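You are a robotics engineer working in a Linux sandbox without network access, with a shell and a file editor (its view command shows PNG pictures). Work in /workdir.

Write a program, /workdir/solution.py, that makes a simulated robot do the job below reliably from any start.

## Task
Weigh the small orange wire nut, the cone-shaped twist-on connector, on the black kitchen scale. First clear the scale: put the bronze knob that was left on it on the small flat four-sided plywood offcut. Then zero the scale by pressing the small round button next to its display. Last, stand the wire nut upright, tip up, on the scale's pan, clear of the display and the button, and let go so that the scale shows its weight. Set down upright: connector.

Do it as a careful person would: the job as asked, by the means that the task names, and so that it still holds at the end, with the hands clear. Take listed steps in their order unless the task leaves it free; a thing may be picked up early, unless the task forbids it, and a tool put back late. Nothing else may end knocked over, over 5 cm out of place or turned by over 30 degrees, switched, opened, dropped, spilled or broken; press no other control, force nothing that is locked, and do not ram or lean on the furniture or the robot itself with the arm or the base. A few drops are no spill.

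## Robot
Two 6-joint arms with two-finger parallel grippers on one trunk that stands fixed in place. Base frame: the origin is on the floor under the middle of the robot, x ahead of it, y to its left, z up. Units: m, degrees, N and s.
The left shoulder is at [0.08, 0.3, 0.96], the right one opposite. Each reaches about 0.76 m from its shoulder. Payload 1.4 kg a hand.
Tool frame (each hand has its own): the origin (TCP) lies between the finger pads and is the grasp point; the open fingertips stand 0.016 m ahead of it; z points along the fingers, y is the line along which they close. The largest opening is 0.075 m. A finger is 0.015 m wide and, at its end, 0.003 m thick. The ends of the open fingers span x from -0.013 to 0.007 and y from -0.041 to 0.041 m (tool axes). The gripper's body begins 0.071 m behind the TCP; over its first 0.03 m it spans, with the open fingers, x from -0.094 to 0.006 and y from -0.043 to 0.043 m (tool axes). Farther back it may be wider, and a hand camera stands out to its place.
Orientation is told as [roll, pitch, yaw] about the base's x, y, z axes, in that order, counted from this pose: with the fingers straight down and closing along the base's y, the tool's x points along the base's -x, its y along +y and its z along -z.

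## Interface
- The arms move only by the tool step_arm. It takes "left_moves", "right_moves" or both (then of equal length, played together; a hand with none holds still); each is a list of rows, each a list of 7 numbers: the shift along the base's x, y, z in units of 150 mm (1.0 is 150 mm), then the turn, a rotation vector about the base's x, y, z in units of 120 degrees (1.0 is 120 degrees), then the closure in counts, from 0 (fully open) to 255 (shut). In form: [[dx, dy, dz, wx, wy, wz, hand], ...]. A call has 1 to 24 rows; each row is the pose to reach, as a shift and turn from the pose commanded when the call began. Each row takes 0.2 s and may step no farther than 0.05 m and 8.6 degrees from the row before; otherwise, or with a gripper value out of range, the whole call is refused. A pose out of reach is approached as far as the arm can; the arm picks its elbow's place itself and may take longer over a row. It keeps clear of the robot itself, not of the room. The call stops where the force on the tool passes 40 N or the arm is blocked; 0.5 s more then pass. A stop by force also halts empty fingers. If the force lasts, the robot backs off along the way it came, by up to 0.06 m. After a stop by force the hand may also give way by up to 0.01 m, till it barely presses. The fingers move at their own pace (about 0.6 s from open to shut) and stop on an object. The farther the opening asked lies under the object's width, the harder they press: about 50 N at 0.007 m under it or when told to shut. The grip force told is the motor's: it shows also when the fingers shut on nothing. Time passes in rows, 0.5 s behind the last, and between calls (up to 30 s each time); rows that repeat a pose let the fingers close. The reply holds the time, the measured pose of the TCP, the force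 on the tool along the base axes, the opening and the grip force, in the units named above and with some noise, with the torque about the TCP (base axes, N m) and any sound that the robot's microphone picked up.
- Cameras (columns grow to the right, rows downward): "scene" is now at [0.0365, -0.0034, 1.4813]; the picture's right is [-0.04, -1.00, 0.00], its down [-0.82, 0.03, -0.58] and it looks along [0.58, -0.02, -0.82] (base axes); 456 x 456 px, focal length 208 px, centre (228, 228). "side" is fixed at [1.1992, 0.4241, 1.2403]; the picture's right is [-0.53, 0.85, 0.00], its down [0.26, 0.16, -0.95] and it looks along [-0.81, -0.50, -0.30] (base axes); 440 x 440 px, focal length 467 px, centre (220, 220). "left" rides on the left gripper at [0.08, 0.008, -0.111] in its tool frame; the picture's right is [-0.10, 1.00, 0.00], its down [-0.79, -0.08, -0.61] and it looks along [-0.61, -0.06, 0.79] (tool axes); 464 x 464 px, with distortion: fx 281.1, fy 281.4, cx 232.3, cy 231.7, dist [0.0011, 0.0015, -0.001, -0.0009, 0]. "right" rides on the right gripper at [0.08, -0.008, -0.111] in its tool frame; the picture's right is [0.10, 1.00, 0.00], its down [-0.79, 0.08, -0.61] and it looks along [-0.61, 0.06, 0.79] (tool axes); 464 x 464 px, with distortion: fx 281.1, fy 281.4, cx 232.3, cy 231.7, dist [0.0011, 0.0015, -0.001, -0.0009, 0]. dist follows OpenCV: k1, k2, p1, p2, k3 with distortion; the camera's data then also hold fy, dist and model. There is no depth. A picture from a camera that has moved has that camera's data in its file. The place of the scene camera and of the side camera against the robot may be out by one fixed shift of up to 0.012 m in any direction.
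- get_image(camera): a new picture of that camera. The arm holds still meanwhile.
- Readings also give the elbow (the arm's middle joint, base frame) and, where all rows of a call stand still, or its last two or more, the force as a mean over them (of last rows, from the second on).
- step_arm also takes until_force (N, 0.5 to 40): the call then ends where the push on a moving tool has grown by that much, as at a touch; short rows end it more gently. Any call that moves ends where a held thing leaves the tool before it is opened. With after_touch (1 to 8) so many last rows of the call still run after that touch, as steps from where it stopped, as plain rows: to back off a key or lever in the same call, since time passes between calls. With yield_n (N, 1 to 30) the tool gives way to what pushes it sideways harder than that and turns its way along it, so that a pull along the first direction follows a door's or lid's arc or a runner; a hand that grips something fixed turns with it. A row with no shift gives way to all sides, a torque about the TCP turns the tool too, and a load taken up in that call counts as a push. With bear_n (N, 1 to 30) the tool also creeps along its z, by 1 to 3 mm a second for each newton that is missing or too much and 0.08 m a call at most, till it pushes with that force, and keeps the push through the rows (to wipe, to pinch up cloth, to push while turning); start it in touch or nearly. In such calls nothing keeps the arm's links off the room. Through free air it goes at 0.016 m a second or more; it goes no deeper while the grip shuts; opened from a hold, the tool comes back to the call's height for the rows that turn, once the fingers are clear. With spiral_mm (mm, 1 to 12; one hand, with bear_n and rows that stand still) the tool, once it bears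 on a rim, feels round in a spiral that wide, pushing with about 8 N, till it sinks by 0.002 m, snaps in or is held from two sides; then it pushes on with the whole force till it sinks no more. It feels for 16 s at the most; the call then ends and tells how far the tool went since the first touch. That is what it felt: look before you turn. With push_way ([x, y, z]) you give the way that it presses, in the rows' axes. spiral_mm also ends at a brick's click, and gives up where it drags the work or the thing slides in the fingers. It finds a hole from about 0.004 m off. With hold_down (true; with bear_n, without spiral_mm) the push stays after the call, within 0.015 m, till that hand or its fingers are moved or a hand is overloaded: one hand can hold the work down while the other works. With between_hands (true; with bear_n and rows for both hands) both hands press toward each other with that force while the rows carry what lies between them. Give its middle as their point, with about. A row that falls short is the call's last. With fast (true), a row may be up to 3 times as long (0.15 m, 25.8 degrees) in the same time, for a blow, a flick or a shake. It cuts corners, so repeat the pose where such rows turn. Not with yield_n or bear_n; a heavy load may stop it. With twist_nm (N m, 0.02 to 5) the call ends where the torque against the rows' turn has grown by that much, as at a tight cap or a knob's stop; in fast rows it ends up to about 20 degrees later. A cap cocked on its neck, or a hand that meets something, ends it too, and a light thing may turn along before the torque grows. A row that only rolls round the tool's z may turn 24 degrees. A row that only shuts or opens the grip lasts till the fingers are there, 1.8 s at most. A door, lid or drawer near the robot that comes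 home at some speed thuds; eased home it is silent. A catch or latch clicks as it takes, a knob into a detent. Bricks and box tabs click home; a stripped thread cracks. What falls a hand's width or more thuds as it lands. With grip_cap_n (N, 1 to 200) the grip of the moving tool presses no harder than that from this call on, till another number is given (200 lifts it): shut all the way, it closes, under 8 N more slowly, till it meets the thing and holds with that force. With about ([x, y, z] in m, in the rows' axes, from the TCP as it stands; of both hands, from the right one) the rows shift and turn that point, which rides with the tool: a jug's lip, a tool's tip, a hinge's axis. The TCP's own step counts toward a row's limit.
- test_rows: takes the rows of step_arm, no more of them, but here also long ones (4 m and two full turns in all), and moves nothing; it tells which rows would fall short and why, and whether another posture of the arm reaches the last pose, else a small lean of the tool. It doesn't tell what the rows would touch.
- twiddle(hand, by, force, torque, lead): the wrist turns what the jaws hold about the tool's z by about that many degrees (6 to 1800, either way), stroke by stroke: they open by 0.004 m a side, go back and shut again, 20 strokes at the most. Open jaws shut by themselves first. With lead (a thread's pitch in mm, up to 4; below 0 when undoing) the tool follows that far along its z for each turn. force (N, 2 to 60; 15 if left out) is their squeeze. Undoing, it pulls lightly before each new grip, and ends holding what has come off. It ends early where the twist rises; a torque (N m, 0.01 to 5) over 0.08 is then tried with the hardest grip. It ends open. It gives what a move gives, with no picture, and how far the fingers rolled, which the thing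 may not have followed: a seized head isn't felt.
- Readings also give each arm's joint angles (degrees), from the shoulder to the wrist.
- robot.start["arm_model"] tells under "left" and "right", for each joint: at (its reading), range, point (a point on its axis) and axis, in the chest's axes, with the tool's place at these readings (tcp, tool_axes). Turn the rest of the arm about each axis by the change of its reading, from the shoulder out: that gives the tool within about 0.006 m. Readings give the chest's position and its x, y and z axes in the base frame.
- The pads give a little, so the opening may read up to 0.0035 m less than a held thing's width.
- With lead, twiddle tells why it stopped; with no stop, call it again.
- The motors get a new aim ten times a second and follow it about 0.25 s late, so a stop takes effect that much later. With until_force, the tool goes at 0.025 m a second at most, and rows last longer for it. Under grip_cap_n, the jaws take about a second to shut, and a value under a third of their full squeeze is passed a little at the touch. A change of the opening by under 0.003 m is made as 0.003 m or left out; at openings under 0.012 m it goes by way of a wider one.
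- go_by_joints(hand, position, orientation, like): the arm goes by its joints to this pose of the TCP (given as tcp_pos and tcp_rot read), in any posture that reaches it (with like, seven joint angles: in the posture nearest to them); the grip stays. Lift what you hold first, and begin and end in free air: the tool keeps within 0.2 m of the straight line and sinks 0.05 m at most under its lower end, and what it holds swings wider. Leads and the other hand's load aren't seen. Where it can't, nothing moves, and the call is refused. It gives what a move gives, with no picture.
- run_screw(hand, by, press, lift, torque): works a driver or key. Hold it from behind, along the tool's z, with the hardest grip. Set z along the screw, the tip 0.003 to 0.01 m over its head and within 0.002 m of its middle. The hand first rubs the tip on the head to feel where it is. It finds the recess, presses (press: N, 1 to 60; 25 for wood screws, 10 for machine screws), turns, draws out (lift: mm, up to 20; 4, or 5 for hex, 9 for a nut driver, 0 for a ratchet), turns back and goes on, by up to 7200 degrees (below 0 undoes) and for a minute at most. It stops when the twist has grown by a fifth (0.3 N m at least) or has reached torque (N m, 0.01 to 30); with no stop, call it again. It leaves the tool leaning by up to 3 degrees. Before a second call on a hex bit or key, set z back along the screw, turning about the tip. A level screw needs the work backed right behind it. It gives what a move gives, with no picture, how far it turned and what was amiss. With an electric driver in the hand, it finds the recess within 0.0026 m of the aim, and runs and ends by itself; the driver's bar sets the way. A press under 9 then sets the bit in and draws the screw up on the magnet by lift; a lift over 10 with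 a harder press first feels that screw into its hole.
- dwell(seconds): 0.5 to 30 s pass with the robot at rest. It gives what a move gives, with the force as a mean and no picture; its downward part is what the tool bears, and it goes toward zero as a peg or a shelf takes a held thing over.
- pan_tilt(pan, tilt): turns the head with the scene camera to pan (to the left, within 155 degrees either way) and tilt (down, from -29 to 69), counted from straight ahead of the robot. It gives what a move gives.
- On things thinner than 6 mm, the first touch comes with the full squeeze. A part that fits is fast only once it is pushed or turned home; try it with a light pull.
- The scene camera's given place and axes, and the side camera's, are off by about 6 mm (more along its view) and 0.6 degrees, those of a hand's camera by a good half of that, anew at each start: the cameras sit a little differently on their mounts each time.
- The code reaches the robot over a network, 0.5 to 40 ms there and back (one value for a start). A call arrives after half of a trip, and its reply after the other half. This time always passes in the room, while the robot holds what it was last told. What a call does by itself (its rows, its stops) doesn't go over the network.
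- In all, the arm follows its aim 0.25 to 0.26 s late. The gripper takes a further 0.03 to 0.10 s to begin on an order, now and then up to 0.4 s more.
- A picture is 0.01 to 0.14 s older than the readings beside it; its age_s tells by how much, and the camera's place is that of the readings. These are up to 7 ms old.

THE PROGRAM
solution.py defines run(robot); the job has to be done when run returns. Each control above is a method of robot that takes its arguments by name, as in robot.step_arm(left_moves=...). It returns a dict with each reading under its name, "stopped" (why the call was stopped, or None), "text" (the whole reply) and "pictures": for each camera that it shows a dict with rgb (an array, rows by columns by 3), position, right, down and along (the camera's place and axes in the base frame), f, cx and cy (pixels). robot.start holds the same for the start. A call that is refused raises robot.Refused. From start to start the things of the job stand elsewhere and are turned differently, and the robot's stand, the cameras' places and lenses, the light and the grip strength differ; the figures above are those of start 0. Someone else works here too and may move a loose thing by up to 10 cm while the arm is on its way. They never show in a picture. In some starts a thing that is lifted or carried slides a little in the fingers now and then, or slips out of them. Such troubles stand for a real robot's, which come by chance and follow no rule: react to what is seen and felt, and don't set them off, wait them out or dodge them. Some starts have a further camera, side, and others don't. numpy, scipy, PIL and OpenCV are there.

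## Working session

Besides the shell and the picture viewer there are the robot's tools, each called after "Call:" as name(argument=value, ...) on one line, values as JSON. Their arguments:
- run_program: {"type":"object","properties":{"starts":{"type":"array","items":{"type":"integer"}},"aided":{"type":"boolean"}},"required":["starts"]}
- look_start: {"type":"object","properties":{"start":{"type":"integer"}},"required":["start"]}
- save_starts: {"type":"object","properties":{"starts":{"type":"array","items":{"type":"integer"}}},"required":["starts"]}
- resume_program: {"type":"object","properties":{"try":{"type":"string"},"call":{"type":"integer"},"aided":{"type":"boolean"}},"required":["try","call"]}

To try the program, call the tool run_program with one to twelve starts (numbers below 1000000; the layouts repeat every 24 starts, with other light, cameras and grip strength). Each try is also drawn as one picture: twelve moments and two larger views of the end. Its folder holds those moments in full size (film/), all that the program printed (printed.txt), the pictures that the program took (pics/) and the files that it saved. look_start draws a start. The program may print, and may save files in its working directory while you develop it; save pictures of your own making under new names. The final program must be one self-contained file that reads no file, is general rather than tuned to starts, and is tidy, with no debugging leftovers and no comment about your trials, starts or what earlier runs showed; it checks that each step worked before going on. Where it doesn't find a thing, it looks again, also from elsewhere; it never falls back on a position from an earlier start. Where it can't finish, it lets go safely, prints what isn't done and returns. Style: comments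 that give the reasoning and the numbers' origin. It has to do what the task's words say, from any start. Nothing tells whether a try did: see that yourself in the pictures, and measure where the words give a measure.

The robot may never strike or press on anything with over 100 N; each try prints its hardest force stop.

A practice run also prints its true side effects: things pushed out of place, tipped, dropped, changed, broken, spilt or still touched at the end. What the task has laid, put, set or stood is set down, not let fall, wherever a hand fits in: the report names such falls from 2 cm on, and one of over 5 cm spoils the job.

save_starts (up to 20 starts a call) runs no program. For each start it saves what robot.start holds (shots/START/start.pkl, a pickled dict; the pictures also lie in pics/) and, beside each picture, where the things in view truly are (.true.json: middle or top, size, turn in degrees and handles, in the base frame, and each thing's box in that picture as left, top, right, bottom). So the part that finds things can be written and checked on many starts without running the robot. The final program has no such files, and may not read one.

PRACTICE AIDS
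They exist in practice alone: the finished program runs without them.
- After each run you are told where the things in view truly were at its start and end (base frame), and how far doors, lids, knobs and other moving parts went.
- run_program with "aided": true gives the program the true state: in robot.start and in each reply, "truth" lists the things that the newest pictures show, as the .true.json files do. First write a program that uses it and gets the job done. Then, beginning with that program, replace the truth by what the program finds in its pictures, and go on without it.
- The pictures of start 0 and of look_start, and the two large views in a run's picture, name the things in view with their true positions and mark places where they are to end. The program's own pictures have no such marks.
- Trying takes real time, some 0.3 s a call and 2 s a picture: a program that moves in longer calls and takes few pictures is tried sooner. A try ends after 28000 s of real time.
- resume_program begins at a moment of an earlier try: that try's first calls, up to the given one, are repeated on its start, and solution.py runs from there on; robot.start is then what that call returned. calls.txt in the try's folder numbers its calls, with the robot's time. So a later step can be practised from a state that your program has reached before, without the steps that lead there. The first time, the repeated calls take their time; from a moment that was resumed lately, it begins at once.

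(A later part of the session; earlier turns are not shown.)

Call:
run_program(starts=[1012,1013,1014,1015,1016,1017,1018,1019,1020,1021,1022,1023])

```text
start 1012: the program ran to its end; ended at 122 s after 79 calls; force stops 0; side effects: none; picture: runs/026_start1012/film.png
truly, at the start (base frame, m): bronze cabinet knob middle [0.622, -0.005, 0.911], turned -123.0 degrees; plywood offcut middle [0.672, -0.175, 0.889], turned 57.0 degrees; kitchen scale tare button middle [0.564, -0.055, 0.899], slid to -0.0 (shut 0.0, open 0.002); wire connector middle [0.738, 0.182, 0.892], turned 31.0 degrees; kitchen scale pan top [0.668, 0.0, 0.898], turned -90.0 degrees; shelf support clip middle [0.66, 0.26, 0.886], turned 90.0 degrees; kitchen scale middle [0.65, 0.0, 0.889], turned -90.0 degrees; cedar shim middle [0.71, -0.58, 0.883], turned 88.0 degrees; cedar shim middle [0.76, -0.58, 0.883], turned 93.0 degrees
truly, at the end (base frame, m): bronze cabinet knob middle [0.669, -0.176, 0.911], turned -140.0 degrees; plywood offcut middle [0.672, -0.175, 0.889], turned 57.0 degrees; kitchen scale tare button middle [0.564, -0.055, 0.899], slid to -0.0 (shut 0.0, open 0.002); wire connector middle [0.656, -0.002, 0.91], turned 14.0 degrees; kitchen scale pan top [0.668, 0.0, 0.898], turned -90.0 degrees; cedar shim middle [0.71, -0.58, 0.883], turned 88.0 degrees; shelf support clip middle [0.66, 0.26, 0.886], turned 90.0 degrees; cedar shim middle [0.76, -0.58, 0.883], turned 93.0 degrees; vise crank handle middle [0.401, -0.88, 0.959], turned to 0.0 degrees (shut 0.0, open 2880.0); flat marking pencil middle [0.77, 0.632, 0.883], turned 98.0 degrees; vise sliding jaw middle [0.517, -0.88, 0.96], slid to 0.0 (shut 0.0, open 0.048)
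truly, parts that move: kitchen scale tare button slides from 0 (shut) to 2 (open) mm: -0 at the start, -0 to 2 on the way, -0 at the end; vise crank handle turns from 0 (shut) to 2880 (open) degrees: 0 at the start, 0 to 0 on the way, 0 at the end; vise sliding jaw slides from 0 (shut) to 48 (open) mm: 0 at the start, 0 to 0 on the way, 0 at the end; first hinge screw slides from 0 (shut) to 14 (open) mm: 0 at the start, 0 to 0 on the way, 0 at the end; second hinge screw slides from 0 (shut) to 14 (open) mm: 0 at the start, 0 to 0 on the way, 0 at the end; third hinge screw slides from 0 (shut) to 14 (open) mm: 0 at the start, 0 to 0 on the way, 0 at the end; fourth hinge screw slides from 0 (shut) to 14 (open) mm: 14 at the start, 14 to 14 on the way, 14 at the end

start 1013: the program ran to its end; ended at 241 s after 127 calls; force stops 0; side effects: none; picture: runs/026_start1013/film.png
truly, at the start (base frame, m): bronze cabinet knob middle [0.739, 0.043, 0.911], turned 82.0 degrees; plywood offcut middle [0.516, -0.138, 0.889], turned 63.0 degrees; kitchen scale tare button middle [0.564, -0.005, 0.899], slid to -0.0 (shut 0.0, open 0.002); wire connector middle [0.724, 0.332, 0.892], turned -50.0 degrees; kitchen scale pan top [0.668, 0.05, 0.898], turned -90.0 degrees; shelf support clip middle [0.66, 0.31, 0.886], turned 90.0 degrees; kitchen scale middle [0.65, 0.05, 0.889], turned -90.0 degrees; cedar shim middle [0.71, -0.53, 0.883], turned 88.0 degrees; cedar shim middle [0.76, -0.53, 0.883], turned 93.0 degrees; second hinge screw middle [0.83, 0.214, 0.912], slid to 0.0 (shut 0.0, open 0.014)
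truly, at the end (base frame, m): bronze cabinet knob middle [0.523, -0.138, 0.911], turned 70.0 degrees; plywood offcut middle [0.516, -0.138, 0.889], turned 63.0 degrees; kitchen scale tare button middle [0.564, -0.005, 0.899], slid to -0.0 (shut 0.0, open 0.002); wire connector middle [0.671, 0.048, 0.91], turned -74.0 degrees; kitchen scale pan top [0.668, 0.05, 0.898], turned -90.0 degrees; cedar shim middle [0.71, -0.53, 0.883], turned 88.0 degrees; shelf support clip middle [0.66, 0.31, 0.886], turned 90.0 degrees; cedar shim middle [0.76, -0.53, 0.883], turned 93.0 degrees; vise sliding jaw middle [0.517, -0.83, 0.96], slid to 0.0 (shut 0.0, open 0.048)
truly, parts that move: kitchen scale tare button slides from 0 (shut) to 2 (open) mm: -0 at the start, -0 to 2 on the way, -0 at the end; second hinge screw slides from 0 (shut) to 14 (open) mm: 0 at the start, 0 to 0 on the way, 0 at the end; fourth hinge screw slides from 0 (shut) to 14 (open) mm: 14 at the start, 14 to 14 on the way, 14 at the end; vise sliding jaw slides from 0 (shut) to 48 (open) mm: 0 at the start, 0 to 0 on the way, 0 at the end; first hinge screw slides from 0 (shut) to 14 (open) mm: 0 at the start, 0 to 0 on the way, 0 at the end; third hinge screw slides from 0 (shut) to 14 (open) mm: 0 at the start, 0 to 0 on the way, 0 at the end; first dowel slides from 0 (shut) to 16 (open) mm: 0 at the start, 0 to 0 on the way, 0 at the end
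Trying to put the knob on the offcut: the knob is no longer where it was seen.

start 1014: the program ran to its end; ended at 165 s after 90 calls; force stops 0; side effects: none; picture: runs/026_start1014/film.png
truly, at the start (base frame, m): bronze cabinet knob middle [0.596, 0.06, 0.911], turned 46.0 degrees; plywood offcut middle [0.572, -0.261, 0.889], turned -148.0 degrees; kitchen scale tare button middle [0.564, -0.055, 0.899], slid to -0.0 (shut 0.0, open 0.002); wire connector middle [0.598, 0.109, 0.892], turned -135.0 degrees; kitchen scale pan top [0.668, 0.0, 0.898], turned -90.0 degrees; shelf support clip middle [0.66, 0.26, 0.886], turned 90.0 degrees; kitchen scale middle [0.65, 0.0, 0.889], turned -90.0 degrees; cedar shim middle [0.71, -0.58, 0.883], turned 88.0 degrees; cedar shim middle [0.76, -0.58, 0.883], turned 93.0 degrees
truly, at the end (base frame, m): bronze cabinet knob middle [0.573, -0.26, 0.911], turned 15.0 degrees; plywood offcut middle [0.572, -0.261, 0.889], turned -148.0 degrees; kitchen scale tare button middle [0.564, -0.055, 0.899], slid to -0.0 (shut 0.0, open 0.002); wire connector middle [0.653, 0.012, 0.91], turned -141.0 degrees; kitchen scale pan top [0.668, 0.0, 0.898], turned -90.0 degrees; cedar shim middle [0.71, -0.58, 0.883], turned 88.0 degrees; shelf support clip middle [0.66, 0.26, 0.886], turned 90.0 degrees; cedar shim middle [0.76, -0.58, 0.883], turned 93.0 degrees; flat marking pencil middle [0.77, 0.632, 0.883], turned 98.0 degrees; vise sliding jaw middle [0.517, -0.88, 0.96], slid to 0.0 (shut 0.0, open 0.048)
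truly, parts that move: kitchen scale tare button slides from 0 (shut) to 2 (open) mm: -0 at the start, -0 to 2 on the way, -0 at the end; first hinge screw slides from 0 (shut) to 14 (open) mm: 0 at the start, 0 to 0 on the way, 0 at the end; second hinge screw slides from 0 (shut) to 14 (open) mm: 0 at the start, 0 to 0 on the way, 0 at the end; third hinge screw slides from 0 (shut) to 14 (open) mm: 0 at the start, 0 to 0 on the way, 0 at the end; vise sliding jaw slides from 0 (shut) to 48 (open) mm: 0 at the start, 0 to 0 on the way, 0 at the end
Trying to put the knob on the offcut: the knob is no longer where it was seen.

start 1015: the program ran to its end; ended at 118 s after 74 calls; force stops 0; side effects: none; picture: runs/026_start1015/film.png
truly, at the start (base frame, m): bronze cabinet knob middle [0.624, 0.064, 0.911], turned 93.0 degrees; plywood offcut middle [0.648, -0.114, 0.889], turned 140.0 degrees; kitchen scale tare button middle [0.564, -0.005, 0.899], slid to -0.0 (shut 0.0, open 0.002); wire connector middle [0.715, 0.241, 0.892], turned -62.0 degrees; kitchen scale pan top [0.668, 0.05, 0.898], turned -90.0 degrees; shelf support clip middle [0.66, 0.31, 0.886], turned 90.0 degrees; kitchen scale middle [0.65, 0.05, 0.889], turned -90.0 degrees; cedar shim middle [0.71, -0.53, 0.883], turned 88.0 degrees; cedar shim middle [0.76, -0.53, 0.883], turned 93.0 degrees; third hinge screw middle [0.83, 0.406, 0.912], slid to 0.0 (shut 0.0, open 0.014)
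truly, at the end (base frame, m): bronze cabinet knob middle [0.647, -0.115, 0.911], turned 77.0 degrees; plywood offcut middle [0.648, -0.114, 0.889], turned 140.0 degrees; kitchen scale tare button middle [0.564, -0.005, 0.899], slid to -0.0 (shut 0.0, open 0.002); wire connector middle [0.671, 0.048, 0.91], turned -80.0 degrees; kitchen scale pan top [0.668, 0.05, 0.898], turned -90.0 degrees; shelf support clip middle [0.66, 0.31, 0.886], turned 90.0 degrees; cedar shim middle [0.71, -0.53, 0.883], turned 88.0 degrees; cedar shim middle [0.76, -0.53, 0.883], turned 93.0 degrees; vise sliding jaw middle [0.517, -0.83, 0.96], slid to 0.0 (shut 0.0, open 0.048); third hinge screw middle [0.83, 0.406, 0.912], slid to 0.0 (shut 0.0, open 0.014); flat marking pencil middle [0.77, 0.682, 0.883], turned 98.0 degrees
truly, parts that move: kitchen scale tare button slides from 0 (shut) to 2 (open) mm: -0 at the start, -0 to 1.8 on the way, -0 at the end; third hinge screw slides from 0 (shut) to 14 (open) mm: 0 at the start, 0 to 0 on the way, 0 at the end; vise sliding jaw slides from 0 (shut) to 48 (open) mm: 0 at the start, 0 to 0 on the way, 0 at the end; first hinge screw slides from 0 (shut) to 14 (open) mm: 0 at the start, 0 to 0 on the way, 0 at the end; second hinge screw slides from 0 (shut) to 14 (open) mm: 0 at the start, 0 to 0 on the way, 0 at the end; fourth hinge screw slides from 0 (shut) to 14 (open) mm: 14 at the start, 14 to 14 on the way, 14 at the end

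start 1016: the program ran to its end; ended at 118 s after 73 calls; force stops 0; side effects: none; picture: runs/026_start1016/film.png
truly, at the start (base frame, m): bronze cabinet knob middle [0.617, 0.04, 0.911], turned -113.0 degrees; plywood offcut middle [0.604, -0.146, 0.889], turned -142.0 degrees; kitchen scale tare button middle [0.564, -0.005, 0.899], slid to -0.0 (shut 0.0, open 0.002); wire connector middle [0.712, 0.249, 0.892], turned 63.0 degrees; kitchen scale pan top [0.668, 0.05, 0.898], turned -90.0 degrees; shelf support clip middle [0.66, 0.31, 0.886], turned 90.0 degrees; kitchen scale middle [0.65, 0.05, 0.889], turned -90.0 degrees; cedar shim middle [0.71, -0.53, 0.883], turned 88.0 degrees; cedar shim middle [0.76, -0.53, 0.883], turned 93.0 degrees; second hinge screw middle [0.83, 0.214, 0.912], slid to 0.0 (shut 0.0, open 0.014)
truly, at the end (base frame, m): bronze cabinet knob middle [0.599, -0.144, 0.911], turned -128.0 degrees; plywood offcut middle [0.604, -0.146, 0.889], turned -142.0 degrees; kitchen scale tare button middle [0.564, -0.005, 0.899], slid to -0.0 (shut 0.0, open 0.002); wire connector middle [0.671, 0.048, 0.91], turned 45.0 degrees; kitchen scale pan top [0.668, 0.05, 0.898], turned -90.0 degrees; shelf support clip middle [0.66, 0.31, 0.886], turned 90.0 degrees; cedar shim middle [0.71, -0.53, 0.883], turned 88.0 degrees; cedar shim middle [0.76, -0.53, 0.883], turned 93.0 degrees; vise sliding jaw middle [0.517, -0.83, 0.96], slid to 0.0 (shut 0.0, open 0.048); flat marking pencil middle [0.77, 0.682, 0.883], turned 98.0 degrees
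truly, parts that move: kitchen scale tare button slides from 0 (shut) to 2 (open) mm: -0 at the start, -0 to 2 on the way, -0 at the end; second hinge screw slides from 0 (shut) to 14 (open) mm: 0 at the start, 0 to 0 on the way, 0 at the end; vise crank handle turns from 0 (shut) to 2880 (open) degrees: 0 at the start, 0 to 0 on the way, 0 at the end; vise sliding jaw slides from 0 (shut) to 48 (open) mm: 0 at the start, 0 to 0 on the way, 0 at the end; first hinge screw slides from 0 (shut) to 14 (open) mm: 0 at the start, 0 to 0 on the way, 0 at the end; third hinge screw slides from 0 (shut) to 14 (open) mm: 0 at the start, 0 to 0 on the way, 0 at the end; fourth hinge screw slides from 0 (shut) to 14 (open) mm: 14 at the start, 14 to 14 on the way, 14 at the end

start 1017: the program ran to its end; ended at 128 s after 80 calls; force stops 0; side effects: none; picture: runs/026_start1017/film.png
truly, at the start (base frame, m): bronze cabinet knob middle [0.618, 0.059, 0.911], turned -141.0 degrees; plywood offcut middle [0.577, -0.156, 0.889], turned -112.0 degrees; kitchen scale tare button middle [0.564, -0.005, 0.899], slid to -0.0 (shut 0.0, open 0.002); wire connector middle [0.698, 0.226, 0.892], turned -20.0 degrees; kitchen scale pan top [0.668, 0.05, 0.898], turned -90.0 degrees; shelf support clip middle [0.66, 0.31, 0.886], turned 90.0 degrees; kitchen scale middle [0.65, 0.05, 0.889], turned -90.0 degrees; cedar shim middle [0.71, -0.53, 0.883], turned 88.0 degrees; cedar shim middle [0.76, -0.53, 0.883], turned 93.0 degrees; second hinge screw middle [0.83, 0.214, 0.912], slid to 0.0 (shut 0.0, open 0.014)
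truly, at the end (base frame, m): bronze cabinet knob middle [0.579, -0.153, 0.911], turned -158.0 degrees; plywood offcut middle [0.577, -0.156, 0.889], turned -112.0 degrees; kitchen scale tare button middle [0.564, -0.005, 0.899], slid to -0.0 (shut 0.0, open 0.002); wire connector middle [0.651, 0.048, 0.91], turned -36.0 degrees; kitchen scale pan top [0.668, 0.05, 0.898], turned -90.0 degrees; shelf support clip middle [0.66, 0.31, 0.886], turned 90.0 degrees; cedar shim middle [0.71, -0.53, 0.883], turned 88.0 degrees; vise crank handle middle [0.401, -0.83, 0.959], turned to 0.0 degrees (shut 0.0, open 2880.0); cedar shim middle [0.76, -0.53, 0.883], turned 93.0 degrees; vise sliding jaw middle [0.517, -0.83, 0.96], slid to 0.0 (shut 0.0, open 0.048); flat marking pencil middle [0.77, 0.682, 0.883], turned 98.0 degrees
truly, parts that move: kitchen scale tare button slides from 0 (shut) to 2 (open) mm: -0 at the start, -0 to 2 on the way, -0 at the end; second hinge screw slides from 0 (shut) to 14 (open) mm: 0 at the start, 0 to 0 on the way, 0 at the end; vise crank handle turns from 0 (shut) to 2880 (open) degrees: 0 at the start, 0 to 0 on the way, 0 at the end; first hinge screw slides from 0 (shut) to 14 (open) mm: 0 at the start, 0 to 0 on the way, 0 at the end; third hinge screw slides from 0 (shut) to 14 (open) mm: 0 at the start, 0 to 0 on the way, 0 at the end; fourth hinge screw slides from 0 (shut) to 14 (open) mm: 14 at the start, 14 to 14 on the way, 14 at the end; vise sliding jaw slides from 0 (shut) to 48 (open) mm: 0 at the start, 0 to 0 on the way, 0 at the end

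start 1018: the program ran to its end; ended at 152 s after 92 calls; force stops 0; side effects: none; picture: runs/026_start1018/film.png
truly, at the start (base frame, m): bronze cabinet knob middle [0.631, 0.012, 0.911], turned -54.0 degrees; plywood offcut middle [0.694, -0.235, 0.889], turned -95.0 degrees; kitchen scale tare button middle [0.564, -0.055, 0.899], slid to -0.0 (shut 0.0, open 0.002); wire connector middle [0.643, 0.171, 0.892], turned -42.0 degrees; kitchen scale pan top [0.668, 0.0, 0.898], turned -90.0 degrees; shelf support clip middle [0.66, 0.26, 0.886], turned 90.0 degrees; kitchen scale middle [0.65, 0.0, 0.889], turned -90.0 degrees; cedar shim middle [0.71, -0.58, 0.883], turned 88.0 degrees; third hinge screw middle [0.83, 0.356, 0.912], slid to 0.0 (shut 0.0, open 0.014); fourth hinge screw middle [0.83, 0.404, 0.898], slid to 0.014 (shut 0.0, open 0.014); cedar shim middle [0.76, -0.58, 0.883], turned 93.0 degrees
truly, at the end (base frame, m): bronze cabinet knob middle [0.688, -0.237, 0.911], turned -97.0 degrees; plywood offcut middle [0.694, -0.235, 0.889], turned -95.0 degrees; kitchen scale tare button middle [0.564, -0.055, 0.899], slid to -0.0 (shut 0.0, open 0.002); wire connector middle [0.636, 0.014, 0.91], turned -55.0 degrees; kitchen scale pan top [0.668, 0.0, 0.898], turned -90.0 degrees; cedar shim middle [0.71, -0.58, 0.883], turned 88.0 degrees; shelf support clip middle [0.66, 0.26, 0.886], turned 90.0 degrees; cedar shim middle [0.76, -0.58, 0.883], turned 93.0 degrees; flat marking pencil middle [0.77, 0.632, 0.883], turned 98.0 degrees; vise sliding jaw middle [0.517, -0.88, 0.96], slid to 0.0 (shut 0.0, open 0.048); third hinge screw middle [0.83, 0.356, 0.912], slid to 0.0 (shut 0.0, open 0.014); marking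 awl middle [0.824, 0.61, 0.894], turned 94.0 degrees
truly, parts that move: kitchen scale tare button slides from 0 (shut) to 2 (open) mm: -0 at the start, -0 to 2 on the way, -0 at the end; third hinge screw slides from 0 (shut) to 14 (open) mm: 0 at the start, 0 to 0 on the way, 0 at the end; fourth hinge screw slides from 0 (shut) to 14 (open) mm: 14 at the start, 14 to 14 on the way, 14 at the end; vise crank handle turns from 0 (shut) to 2880 (open) degrees: 0 at the start, 0 to 0 on the way, 0 at the end; vise sliding jaw slides from 0 (shut) to 48 (open) mm: 0 at the start, 0 to 0 on the way, 0 at the end; first hinge screw slides from 0 (shut) to 14 (open) mm: 0 at the start, 0 to 0 on the way, 0 at the end; second hinge screw slides from 0 (shut) to 14 (open) mm: 0 at the start, 0 to 0 on the way, 0 at the end
Trying to put the knob on the offcut: the knob is no longer where it was seen.

start 1019: the program ran to its end; ended at 233 s after 126 calls; force stops 0; side effects: none; picture: runs/026_start1019/film.png
truly, at the start (base frame, m): bronze cabinet knob middle [0.682, 0.068, 0.911], turned -20.0 degrees; plywood offcut middle [0.644, -0.237, 0.889], turned -53.0 degrees; kitchen scale tare button middle [0.564, -0.055, 0.899], slid to -0.0 (shut 0.0, open 0.002); wire connector middle [0.648, 0.13, 0.892], turned 77.0 degrees; kitchen scale pan top [0.668, 0.0, 0.898], turned -90.0 degrees; shelf support clip middle [0.66, 0.26, 0.886], turned 90.0 degrees; kitchen scale middle [0.65, 0.0, 0.889], turned -90.0 degrees; cedar shim middle [0.71, -0.58, 0.883], turned 88.0 degrees; cedar shim middle [0.76, -0.58, 0.883], turned 93.0 degrees
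truly, at the end (base frame, m): bronze cabinet knob middle [0.643, -0.239, 0.911], turned -42.0 degrees; plywood offcut middle [0.644, -0.237, 0.889], turned -53.0 degrees; kitchen scale tare button middle [0.564, -0.055, 0.899], slid to -0.0 (shut 0.0, open 0.002); wire connector middle [0.635, 0.016, 0.91], turned 67.0 degrees; kitchen scale pan top [0.668, 0.0, 0.898], turned -90.0 degrees; cedar shim middle [0.71, -0.58, 0.883], turned 88.0 degrees; shelf support clip middle [0.66, 0.26, 0.886], turned 90.0 degrees; cedar shim middle [0.76, -0.58, 0.883], turned 93.0 degrees; vise crank handle middle [0.401, -0.88, 0.959], turned to 0.0 degrees (shut 0.0, open 2880.0); vise sliding jaw middle [0.517, -0.88, 0.96], slid to 0.0 (shut 0.0, open 0.048); flat marking pencil middle [0.77, 0.632, 0.883], turned 98.0 degrees
truly, parts that move: kitchen scale tare button slides from 0 (shut) to 2 (open) mm: -0 at the start, -0 to 2 on the way, -0 at the end; vise crank handle turns from 0 (shut) to 2880 (open) degrees: 0 at the start, 0 to 0 on the way, 0 at the end; vise sliding jaw slides from 0 (shut) to 48 (open) mm: 0 at the start, 0 to 0 on the way, 0 at the end; first hinge screw slides from 0 (shut) to 14 (open) mm: 0 at the start, 0 to 0 on the way, 0 at the end; second hinge screw slides from 0 (shut) to 14 (open) mm: 0 at the start, 0 to 0 on the way, 0 at the end; third hinge screw slides from 0 (shut) to 14 (open) mm: 0 at the start, 0 to 0 on the way, 0 at the end

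start 1020: the program ran to its end; ended at 122 s after 79 calls; force stops 0; side effects: none; picture: runs/026_start1020/film.png
truly, at the start (base frame, m): bronze cabinet knob middle [0.619, -0.004, 0.911], turned -25.0 degrees; plywood offcut middle [0.598, -0.257, 0.889], turned 96.0 degrees; kitchen scale tare button middle [0.564, -0.005, 0.899], slid to -0.0 (shut 0.0, open 0.002); wire connector middle [0.614, 0.156, 0.892], turned 95.0 degrees; kitchen scale pan top [0.668, 0.05, 0.898], turned -90.0 degrees; shelf support clip middle [0.66, 0.31, 0.886], turned 90.0 degrees; kitchen scale middle [0.65, 0.05, 0.889], turned -90.0 degrees; cedar shim middle [0.71, -0.53, 0.883], turned 88.0 degrees; cedar shim middle [0.76, -0.53, 0.883], turned 93.0 degrees; second hinge screw middle [0.83, 0.214, 0.912], slid to 0.0 (shut 0.0, open 0.014)
truly, at the end (base frame, m): bronze cabinet knob middle [0.599, -0.259, 0.911], turned -46.0 degrees; plywood offcut middle [0.598, -0.257, 0.889], turned 96.0 degrees; kitchen scale tare button middle [0.564, -0.005, 0.899], slid to -0.0 (shut 0.0, open 0.002); wire connector middle [0.652, 0.062, 0.91], turned 86.0 degrees; kitchen scale pan top [0.668, 0.05, 0.898], turned -90.0 degrees; shelf support clip middle [0.66, 0.31, 0.886], turned 90.0 degrees; cedar shim middle [0.71, -0.53, 0.883], turned 88.0 degrees; vise crank handle middle [0.401, -0.83, 0.959], turned to 0.0 degrees (shut 0.0, open 2880.0); vise sliding jaw middle [0.517, -0.83, 0.96], slid to 0.0 (shut 0.0, open 0.048); cedar shim middle [0.76, -0.53, 0.883], turned 93.0 degrees; flat marking pencil middle [0.77, 0.682, 0.883], turned 98.0 degrees
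truly, parts that move: kitchen scale tare button slides from 0 (shut) to 2 (open) mm: -0 at the start, -0 to 2 on the way, -0 at the end; second hinge screw slides from 0 (shut) to 14 (open) mm: 0 at the start, 0 to 0 on the way, 0 at the end; vise crank handle turns from 0 (shut) to 2880 (open) degrees: 0 at the start, 0 to 0 on the way, 0 at the end; vise sliding jaw slides from 0 (shut) to 48 (open) mm: 0 at the start, 0 to 0 on the way, 0 at the end; first hinge screw slides from 0 (shut) to 14 (open) mm: 0 at the start, 0 to 0 on the way, 0 at the end; third hinge screw slides from 0 (shut) to 14 (open) mm: 0 at the start, 0 to 0 on the way, 0 at the end

start 1021: the program ran to its end; ended at 120 s after 79 calls; force stops 0; side effects: none; picture: runs/026_start1021/film.png
truly, at the start (base frame, m): bronze cabinet knob middle [0.678, -0.037, 0.911], turned -140.0 degrees; plywood offcut middle [0.682, -0.168, 0.889], turned -113.0 degrees; kitchen scale tare button middle [0.564, -0.055, 0.899], slid to -0.0 (shut 0.0, open 0.002); wire connector middle [0.645, 0.222, 0.892], turned -173.0 degrees; kitchen scale pan top [0.668, 0.0, 0.898], turned -90.0 degrees; shelf support clip middle [0.66, 0.26, 0.886], turned 90.0 degrees; kitchen scale middle [0.65, 0.0, 0.889], turned -90.0 degrees; cedar shim middle [0.71, -0.58, 0.883], turned 88.0 degrees; cedar shim middle [0.76, -0.58, 0.883], turned 93.0 degrees
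truly, at the end (base frame, m): bronze cabinet knob middle [0.68, -0.168, 0.911], turned -150.0 degrees; plywood offcut middle [0.682, -0.168, 0.889], turned -113.0 degrees; kitchen scale tare button middle [0.564, -0.055, 0.899], slid to -0.0 (shut 0.0, open 0.002); wire connector middle [0.637, -0.002, 0.91], turned 166.0 degrees; kitchen scale pan top [0.668, 0.0, 0.898], turned -90.0 degrees; cedar shim middle [0.71, -0.58, 0.883], turned 88.0 degrees; shelf support clip middle [0.66, 0.26, 0.886], turned 90.0 degrees; cedar shim middle [0.76, -0.58, 0.883], turned 93.0 degrees; flat marking pencil middle [0.77, 0.632, 0.883], turned 98.0 degrees; vise sliding jaw middle [0.517, -0.88, 0.96], slid to 0.0 (shut 0.0, open 0.048)
truly, parts that move: kitchen scale tare button slides from 0 (shut) to 2 (open) mm: -0 at the start, -0 to 2 on the way, -0 at the end; vise sliding jaw slides from 0 (shut) to 48 (open) mm: 0 at the start, 0 to 0 on the way, 0 at the end; first hinge screw slides from 0 (shut) to 14 (open) mm: 0 at the start, 0 to 0 on the way, 0 at the end; second hinge screw slides from 0 (shut) to 14 (open) mm: 0 at the start, 0 to 0 on the way, 0 at the end; third hinge screw slides from 0 (shut) to 14 (open) mm: 0 at the start, 0 to 0 on the way, 0 at the end; fourth hinge screw slides from 0 (shut) to 14 (open) mm: 14 at the start, 14 to 14 on the way, 14 at the end

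start 1022: the program ran to its end; ended at 159 s after 92 calls; force stops 0; side effects: none; picture: runs/026_start1022/film.png
truly, at the start (base frame, m): bronze cabinet knob middle [0.656, -0.038, 0.911], turned -155.0 degrees; plywood offcut middle [0.571, -0.35, 0.889], turned -160.0 degrees; kitchen scale tare button middle [0.564, -0.105, 0.899], slid to -0.0 (shut 0.0, open 0.002); wire connector middle [0.722, 0.247, 0.892], turned 108.0 degrees; kitchen scale pan top [0.668, -0.05, 0.898], turned -90.0 degrees; shelf support clip middle [0.66, 0.21, 0.886], turned 90.0 degrees; kitchen scale middle [0.65, -0.05, 0.889], turned -90.0 degrees; third hinge screw middle [0.83, 0.306, 0.912], slid to 0.0 (shut 0.0, open 0.014)
truly, at the end (base frame, m): bronze cabinet knob middle [0.569, -0.348, 0.911], turned 178.0 degrees; plywood offcut middle [0.571, -0.35, 0.889], turned -160.0 degrees; kitchen scale tare button middle [0.564, -0.105, 0.899], slid to -0.0 (shut 0.0, open 0.002); wire connector middle [0.638, -0.036, 0.91], turned 83.0 degrees; kitchen scale pan top [0.668, -0.05, 0.898], turned -90.0 degrees; cedar shim middle [0.71, -0.63, 0.883], turned 88.0 degrees; shelf support clip middle [0.66, 0.21, 0.886], turned 90.0 degrees; cedar shim middle [0.76, -0.63, 0.883], turned 93.0 degrees; flat marking pencil middle [0.77, 0.582, 0.883], turned 98.0 degrees; marking awl middle [0.824, 0.56, 0.894], turned 94.0 degrees
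truly, parts that move: kitchen scale tare button slides from 0 (shut) to 2 (open) mm: -0 at the start, -0 to 2 on the way, -0 at the end; third hinge screw slides from 0 (shut) to 14 (open) mm: 0 at the start, 0 to 0 on the way, 0 at the end; first hinge screw slides from 0 (shut) to 14 (open) mm: 0 at the start, 0 to 0 on the way, 0 at the end; second hinge screw slides from 0 (shut) to 14 (open) mm: 0 at the start, 0 to 0 on the way, 0 at the end; first dowel slides from 0 (shut) to 16 (open) mm: 0 at the start, 0 to 0 on the way, 0 at the end; fourth hinge screw slides from 0 (shut) to 14 (open) mm: 14 at the start, 14 to 14 on the way, 14 at the end
Trying to put the knob on the offcut: the knob is no longer where it was seen.

start 1023: the program ran to its end; ended at 122 s after 74 calls; force stops 0; side effects: none; picture: runs/026_start1023/film.png
truly, at the start (base frame, m): bronze cabinet knob middle [0.66, 0.024, 0.911], turned -100.0 degrees; plywood offcut middle [0.577, -0.161, 0.889], turned 127.0 degrees; kitchen scale tare button middle [0.564, -0.005, 0.899], slid to -0.0 (shut 0.0, open 0.002); wire connector middle [0.655, 0.23, 0.892], turned 27.0 degrees; kitchen scale pan top [0.668, 0.05, 0.898], turned -90.0 degrees; shelf support clip middle [0.66, 0.31, 0.886], turned 90.0 degrees; kitchen scale middle [0.65, 0.05, 0.889], turned -90.0 degrees; cedar shim middle [0.71, -0.53, 0.883], turned 88.0 degrees; cedar shim middle [0.76, -0.53, 0.883], turned 93.0 degrees
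truly, at the end (base frame, m): bronze cabinet knob middle [0.585, -0.158, 0.911], turned -114.0 degrees; plywood offcut middle [0.577, -0.161, 0.889], turned 127.0 degrees; kitchen scale tare button middle [0.564, -0.005, 0.899], slid to -0.0 (shut 0.0, open 0.002); wire connector middle [0.652, 0.05, 0.91], turned 10.0 degrees; kitchen scale pan top [0.668, 0.05, 0.898], turned -90.0 degrees; shelf support clip middle [0.66, 0.31, 0.886], turned 90.0 degrees; cedar shim middle [0.71, -0.53, 0.883], turned 88.0 degrees; cedar shim middle [0.76, -0.53, 0.883], turned 93.0 degrees; vise sliding jaw middle [0.517, -0.83, 0.96], slid to 0.0 (shut 0.0, open 0.048); flat marking pencil middle [0.77, 0.682, 0.883], turned 98.0 degrees
truly, parts that move: kitchen scale tare button slides from 0 (shut) to 2 (open) mm: -0 at the start, -0 to 1.8 on the way, -0 at the end; vise sliding jaw slides from 0 (shut) to 48 (open) mm: 0 at the start, 0 to 0 on the way, 0 at the end; first hinge screw slides from 0 (shut) to 14 (open) mm: 0 at the start, 0 to 0 on the way, 0 at the end; second hinge screw slides from 0 (shut) to 14 (open) mm: 0 at the start, 0 to 0 on the way, 0 at the end; third hinge screw slides from 0 (shut) to 14 (open) mm: 0 at the start, 0 to 0 on the way, 0 at the end; fourth hinge screw slides from 0 (shut) to 14 (open) mm: 14 at the start, 14 to 14 on the way, 14 at the end
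```

```bash
cd /workdir && md5sum solution.py final_candidate2.py
```

```text
ff525d89e75f9225da826fcab17855c2  solution.py
ff525d89e75f9225da826fcab17855c2  final_candidate2.py
```

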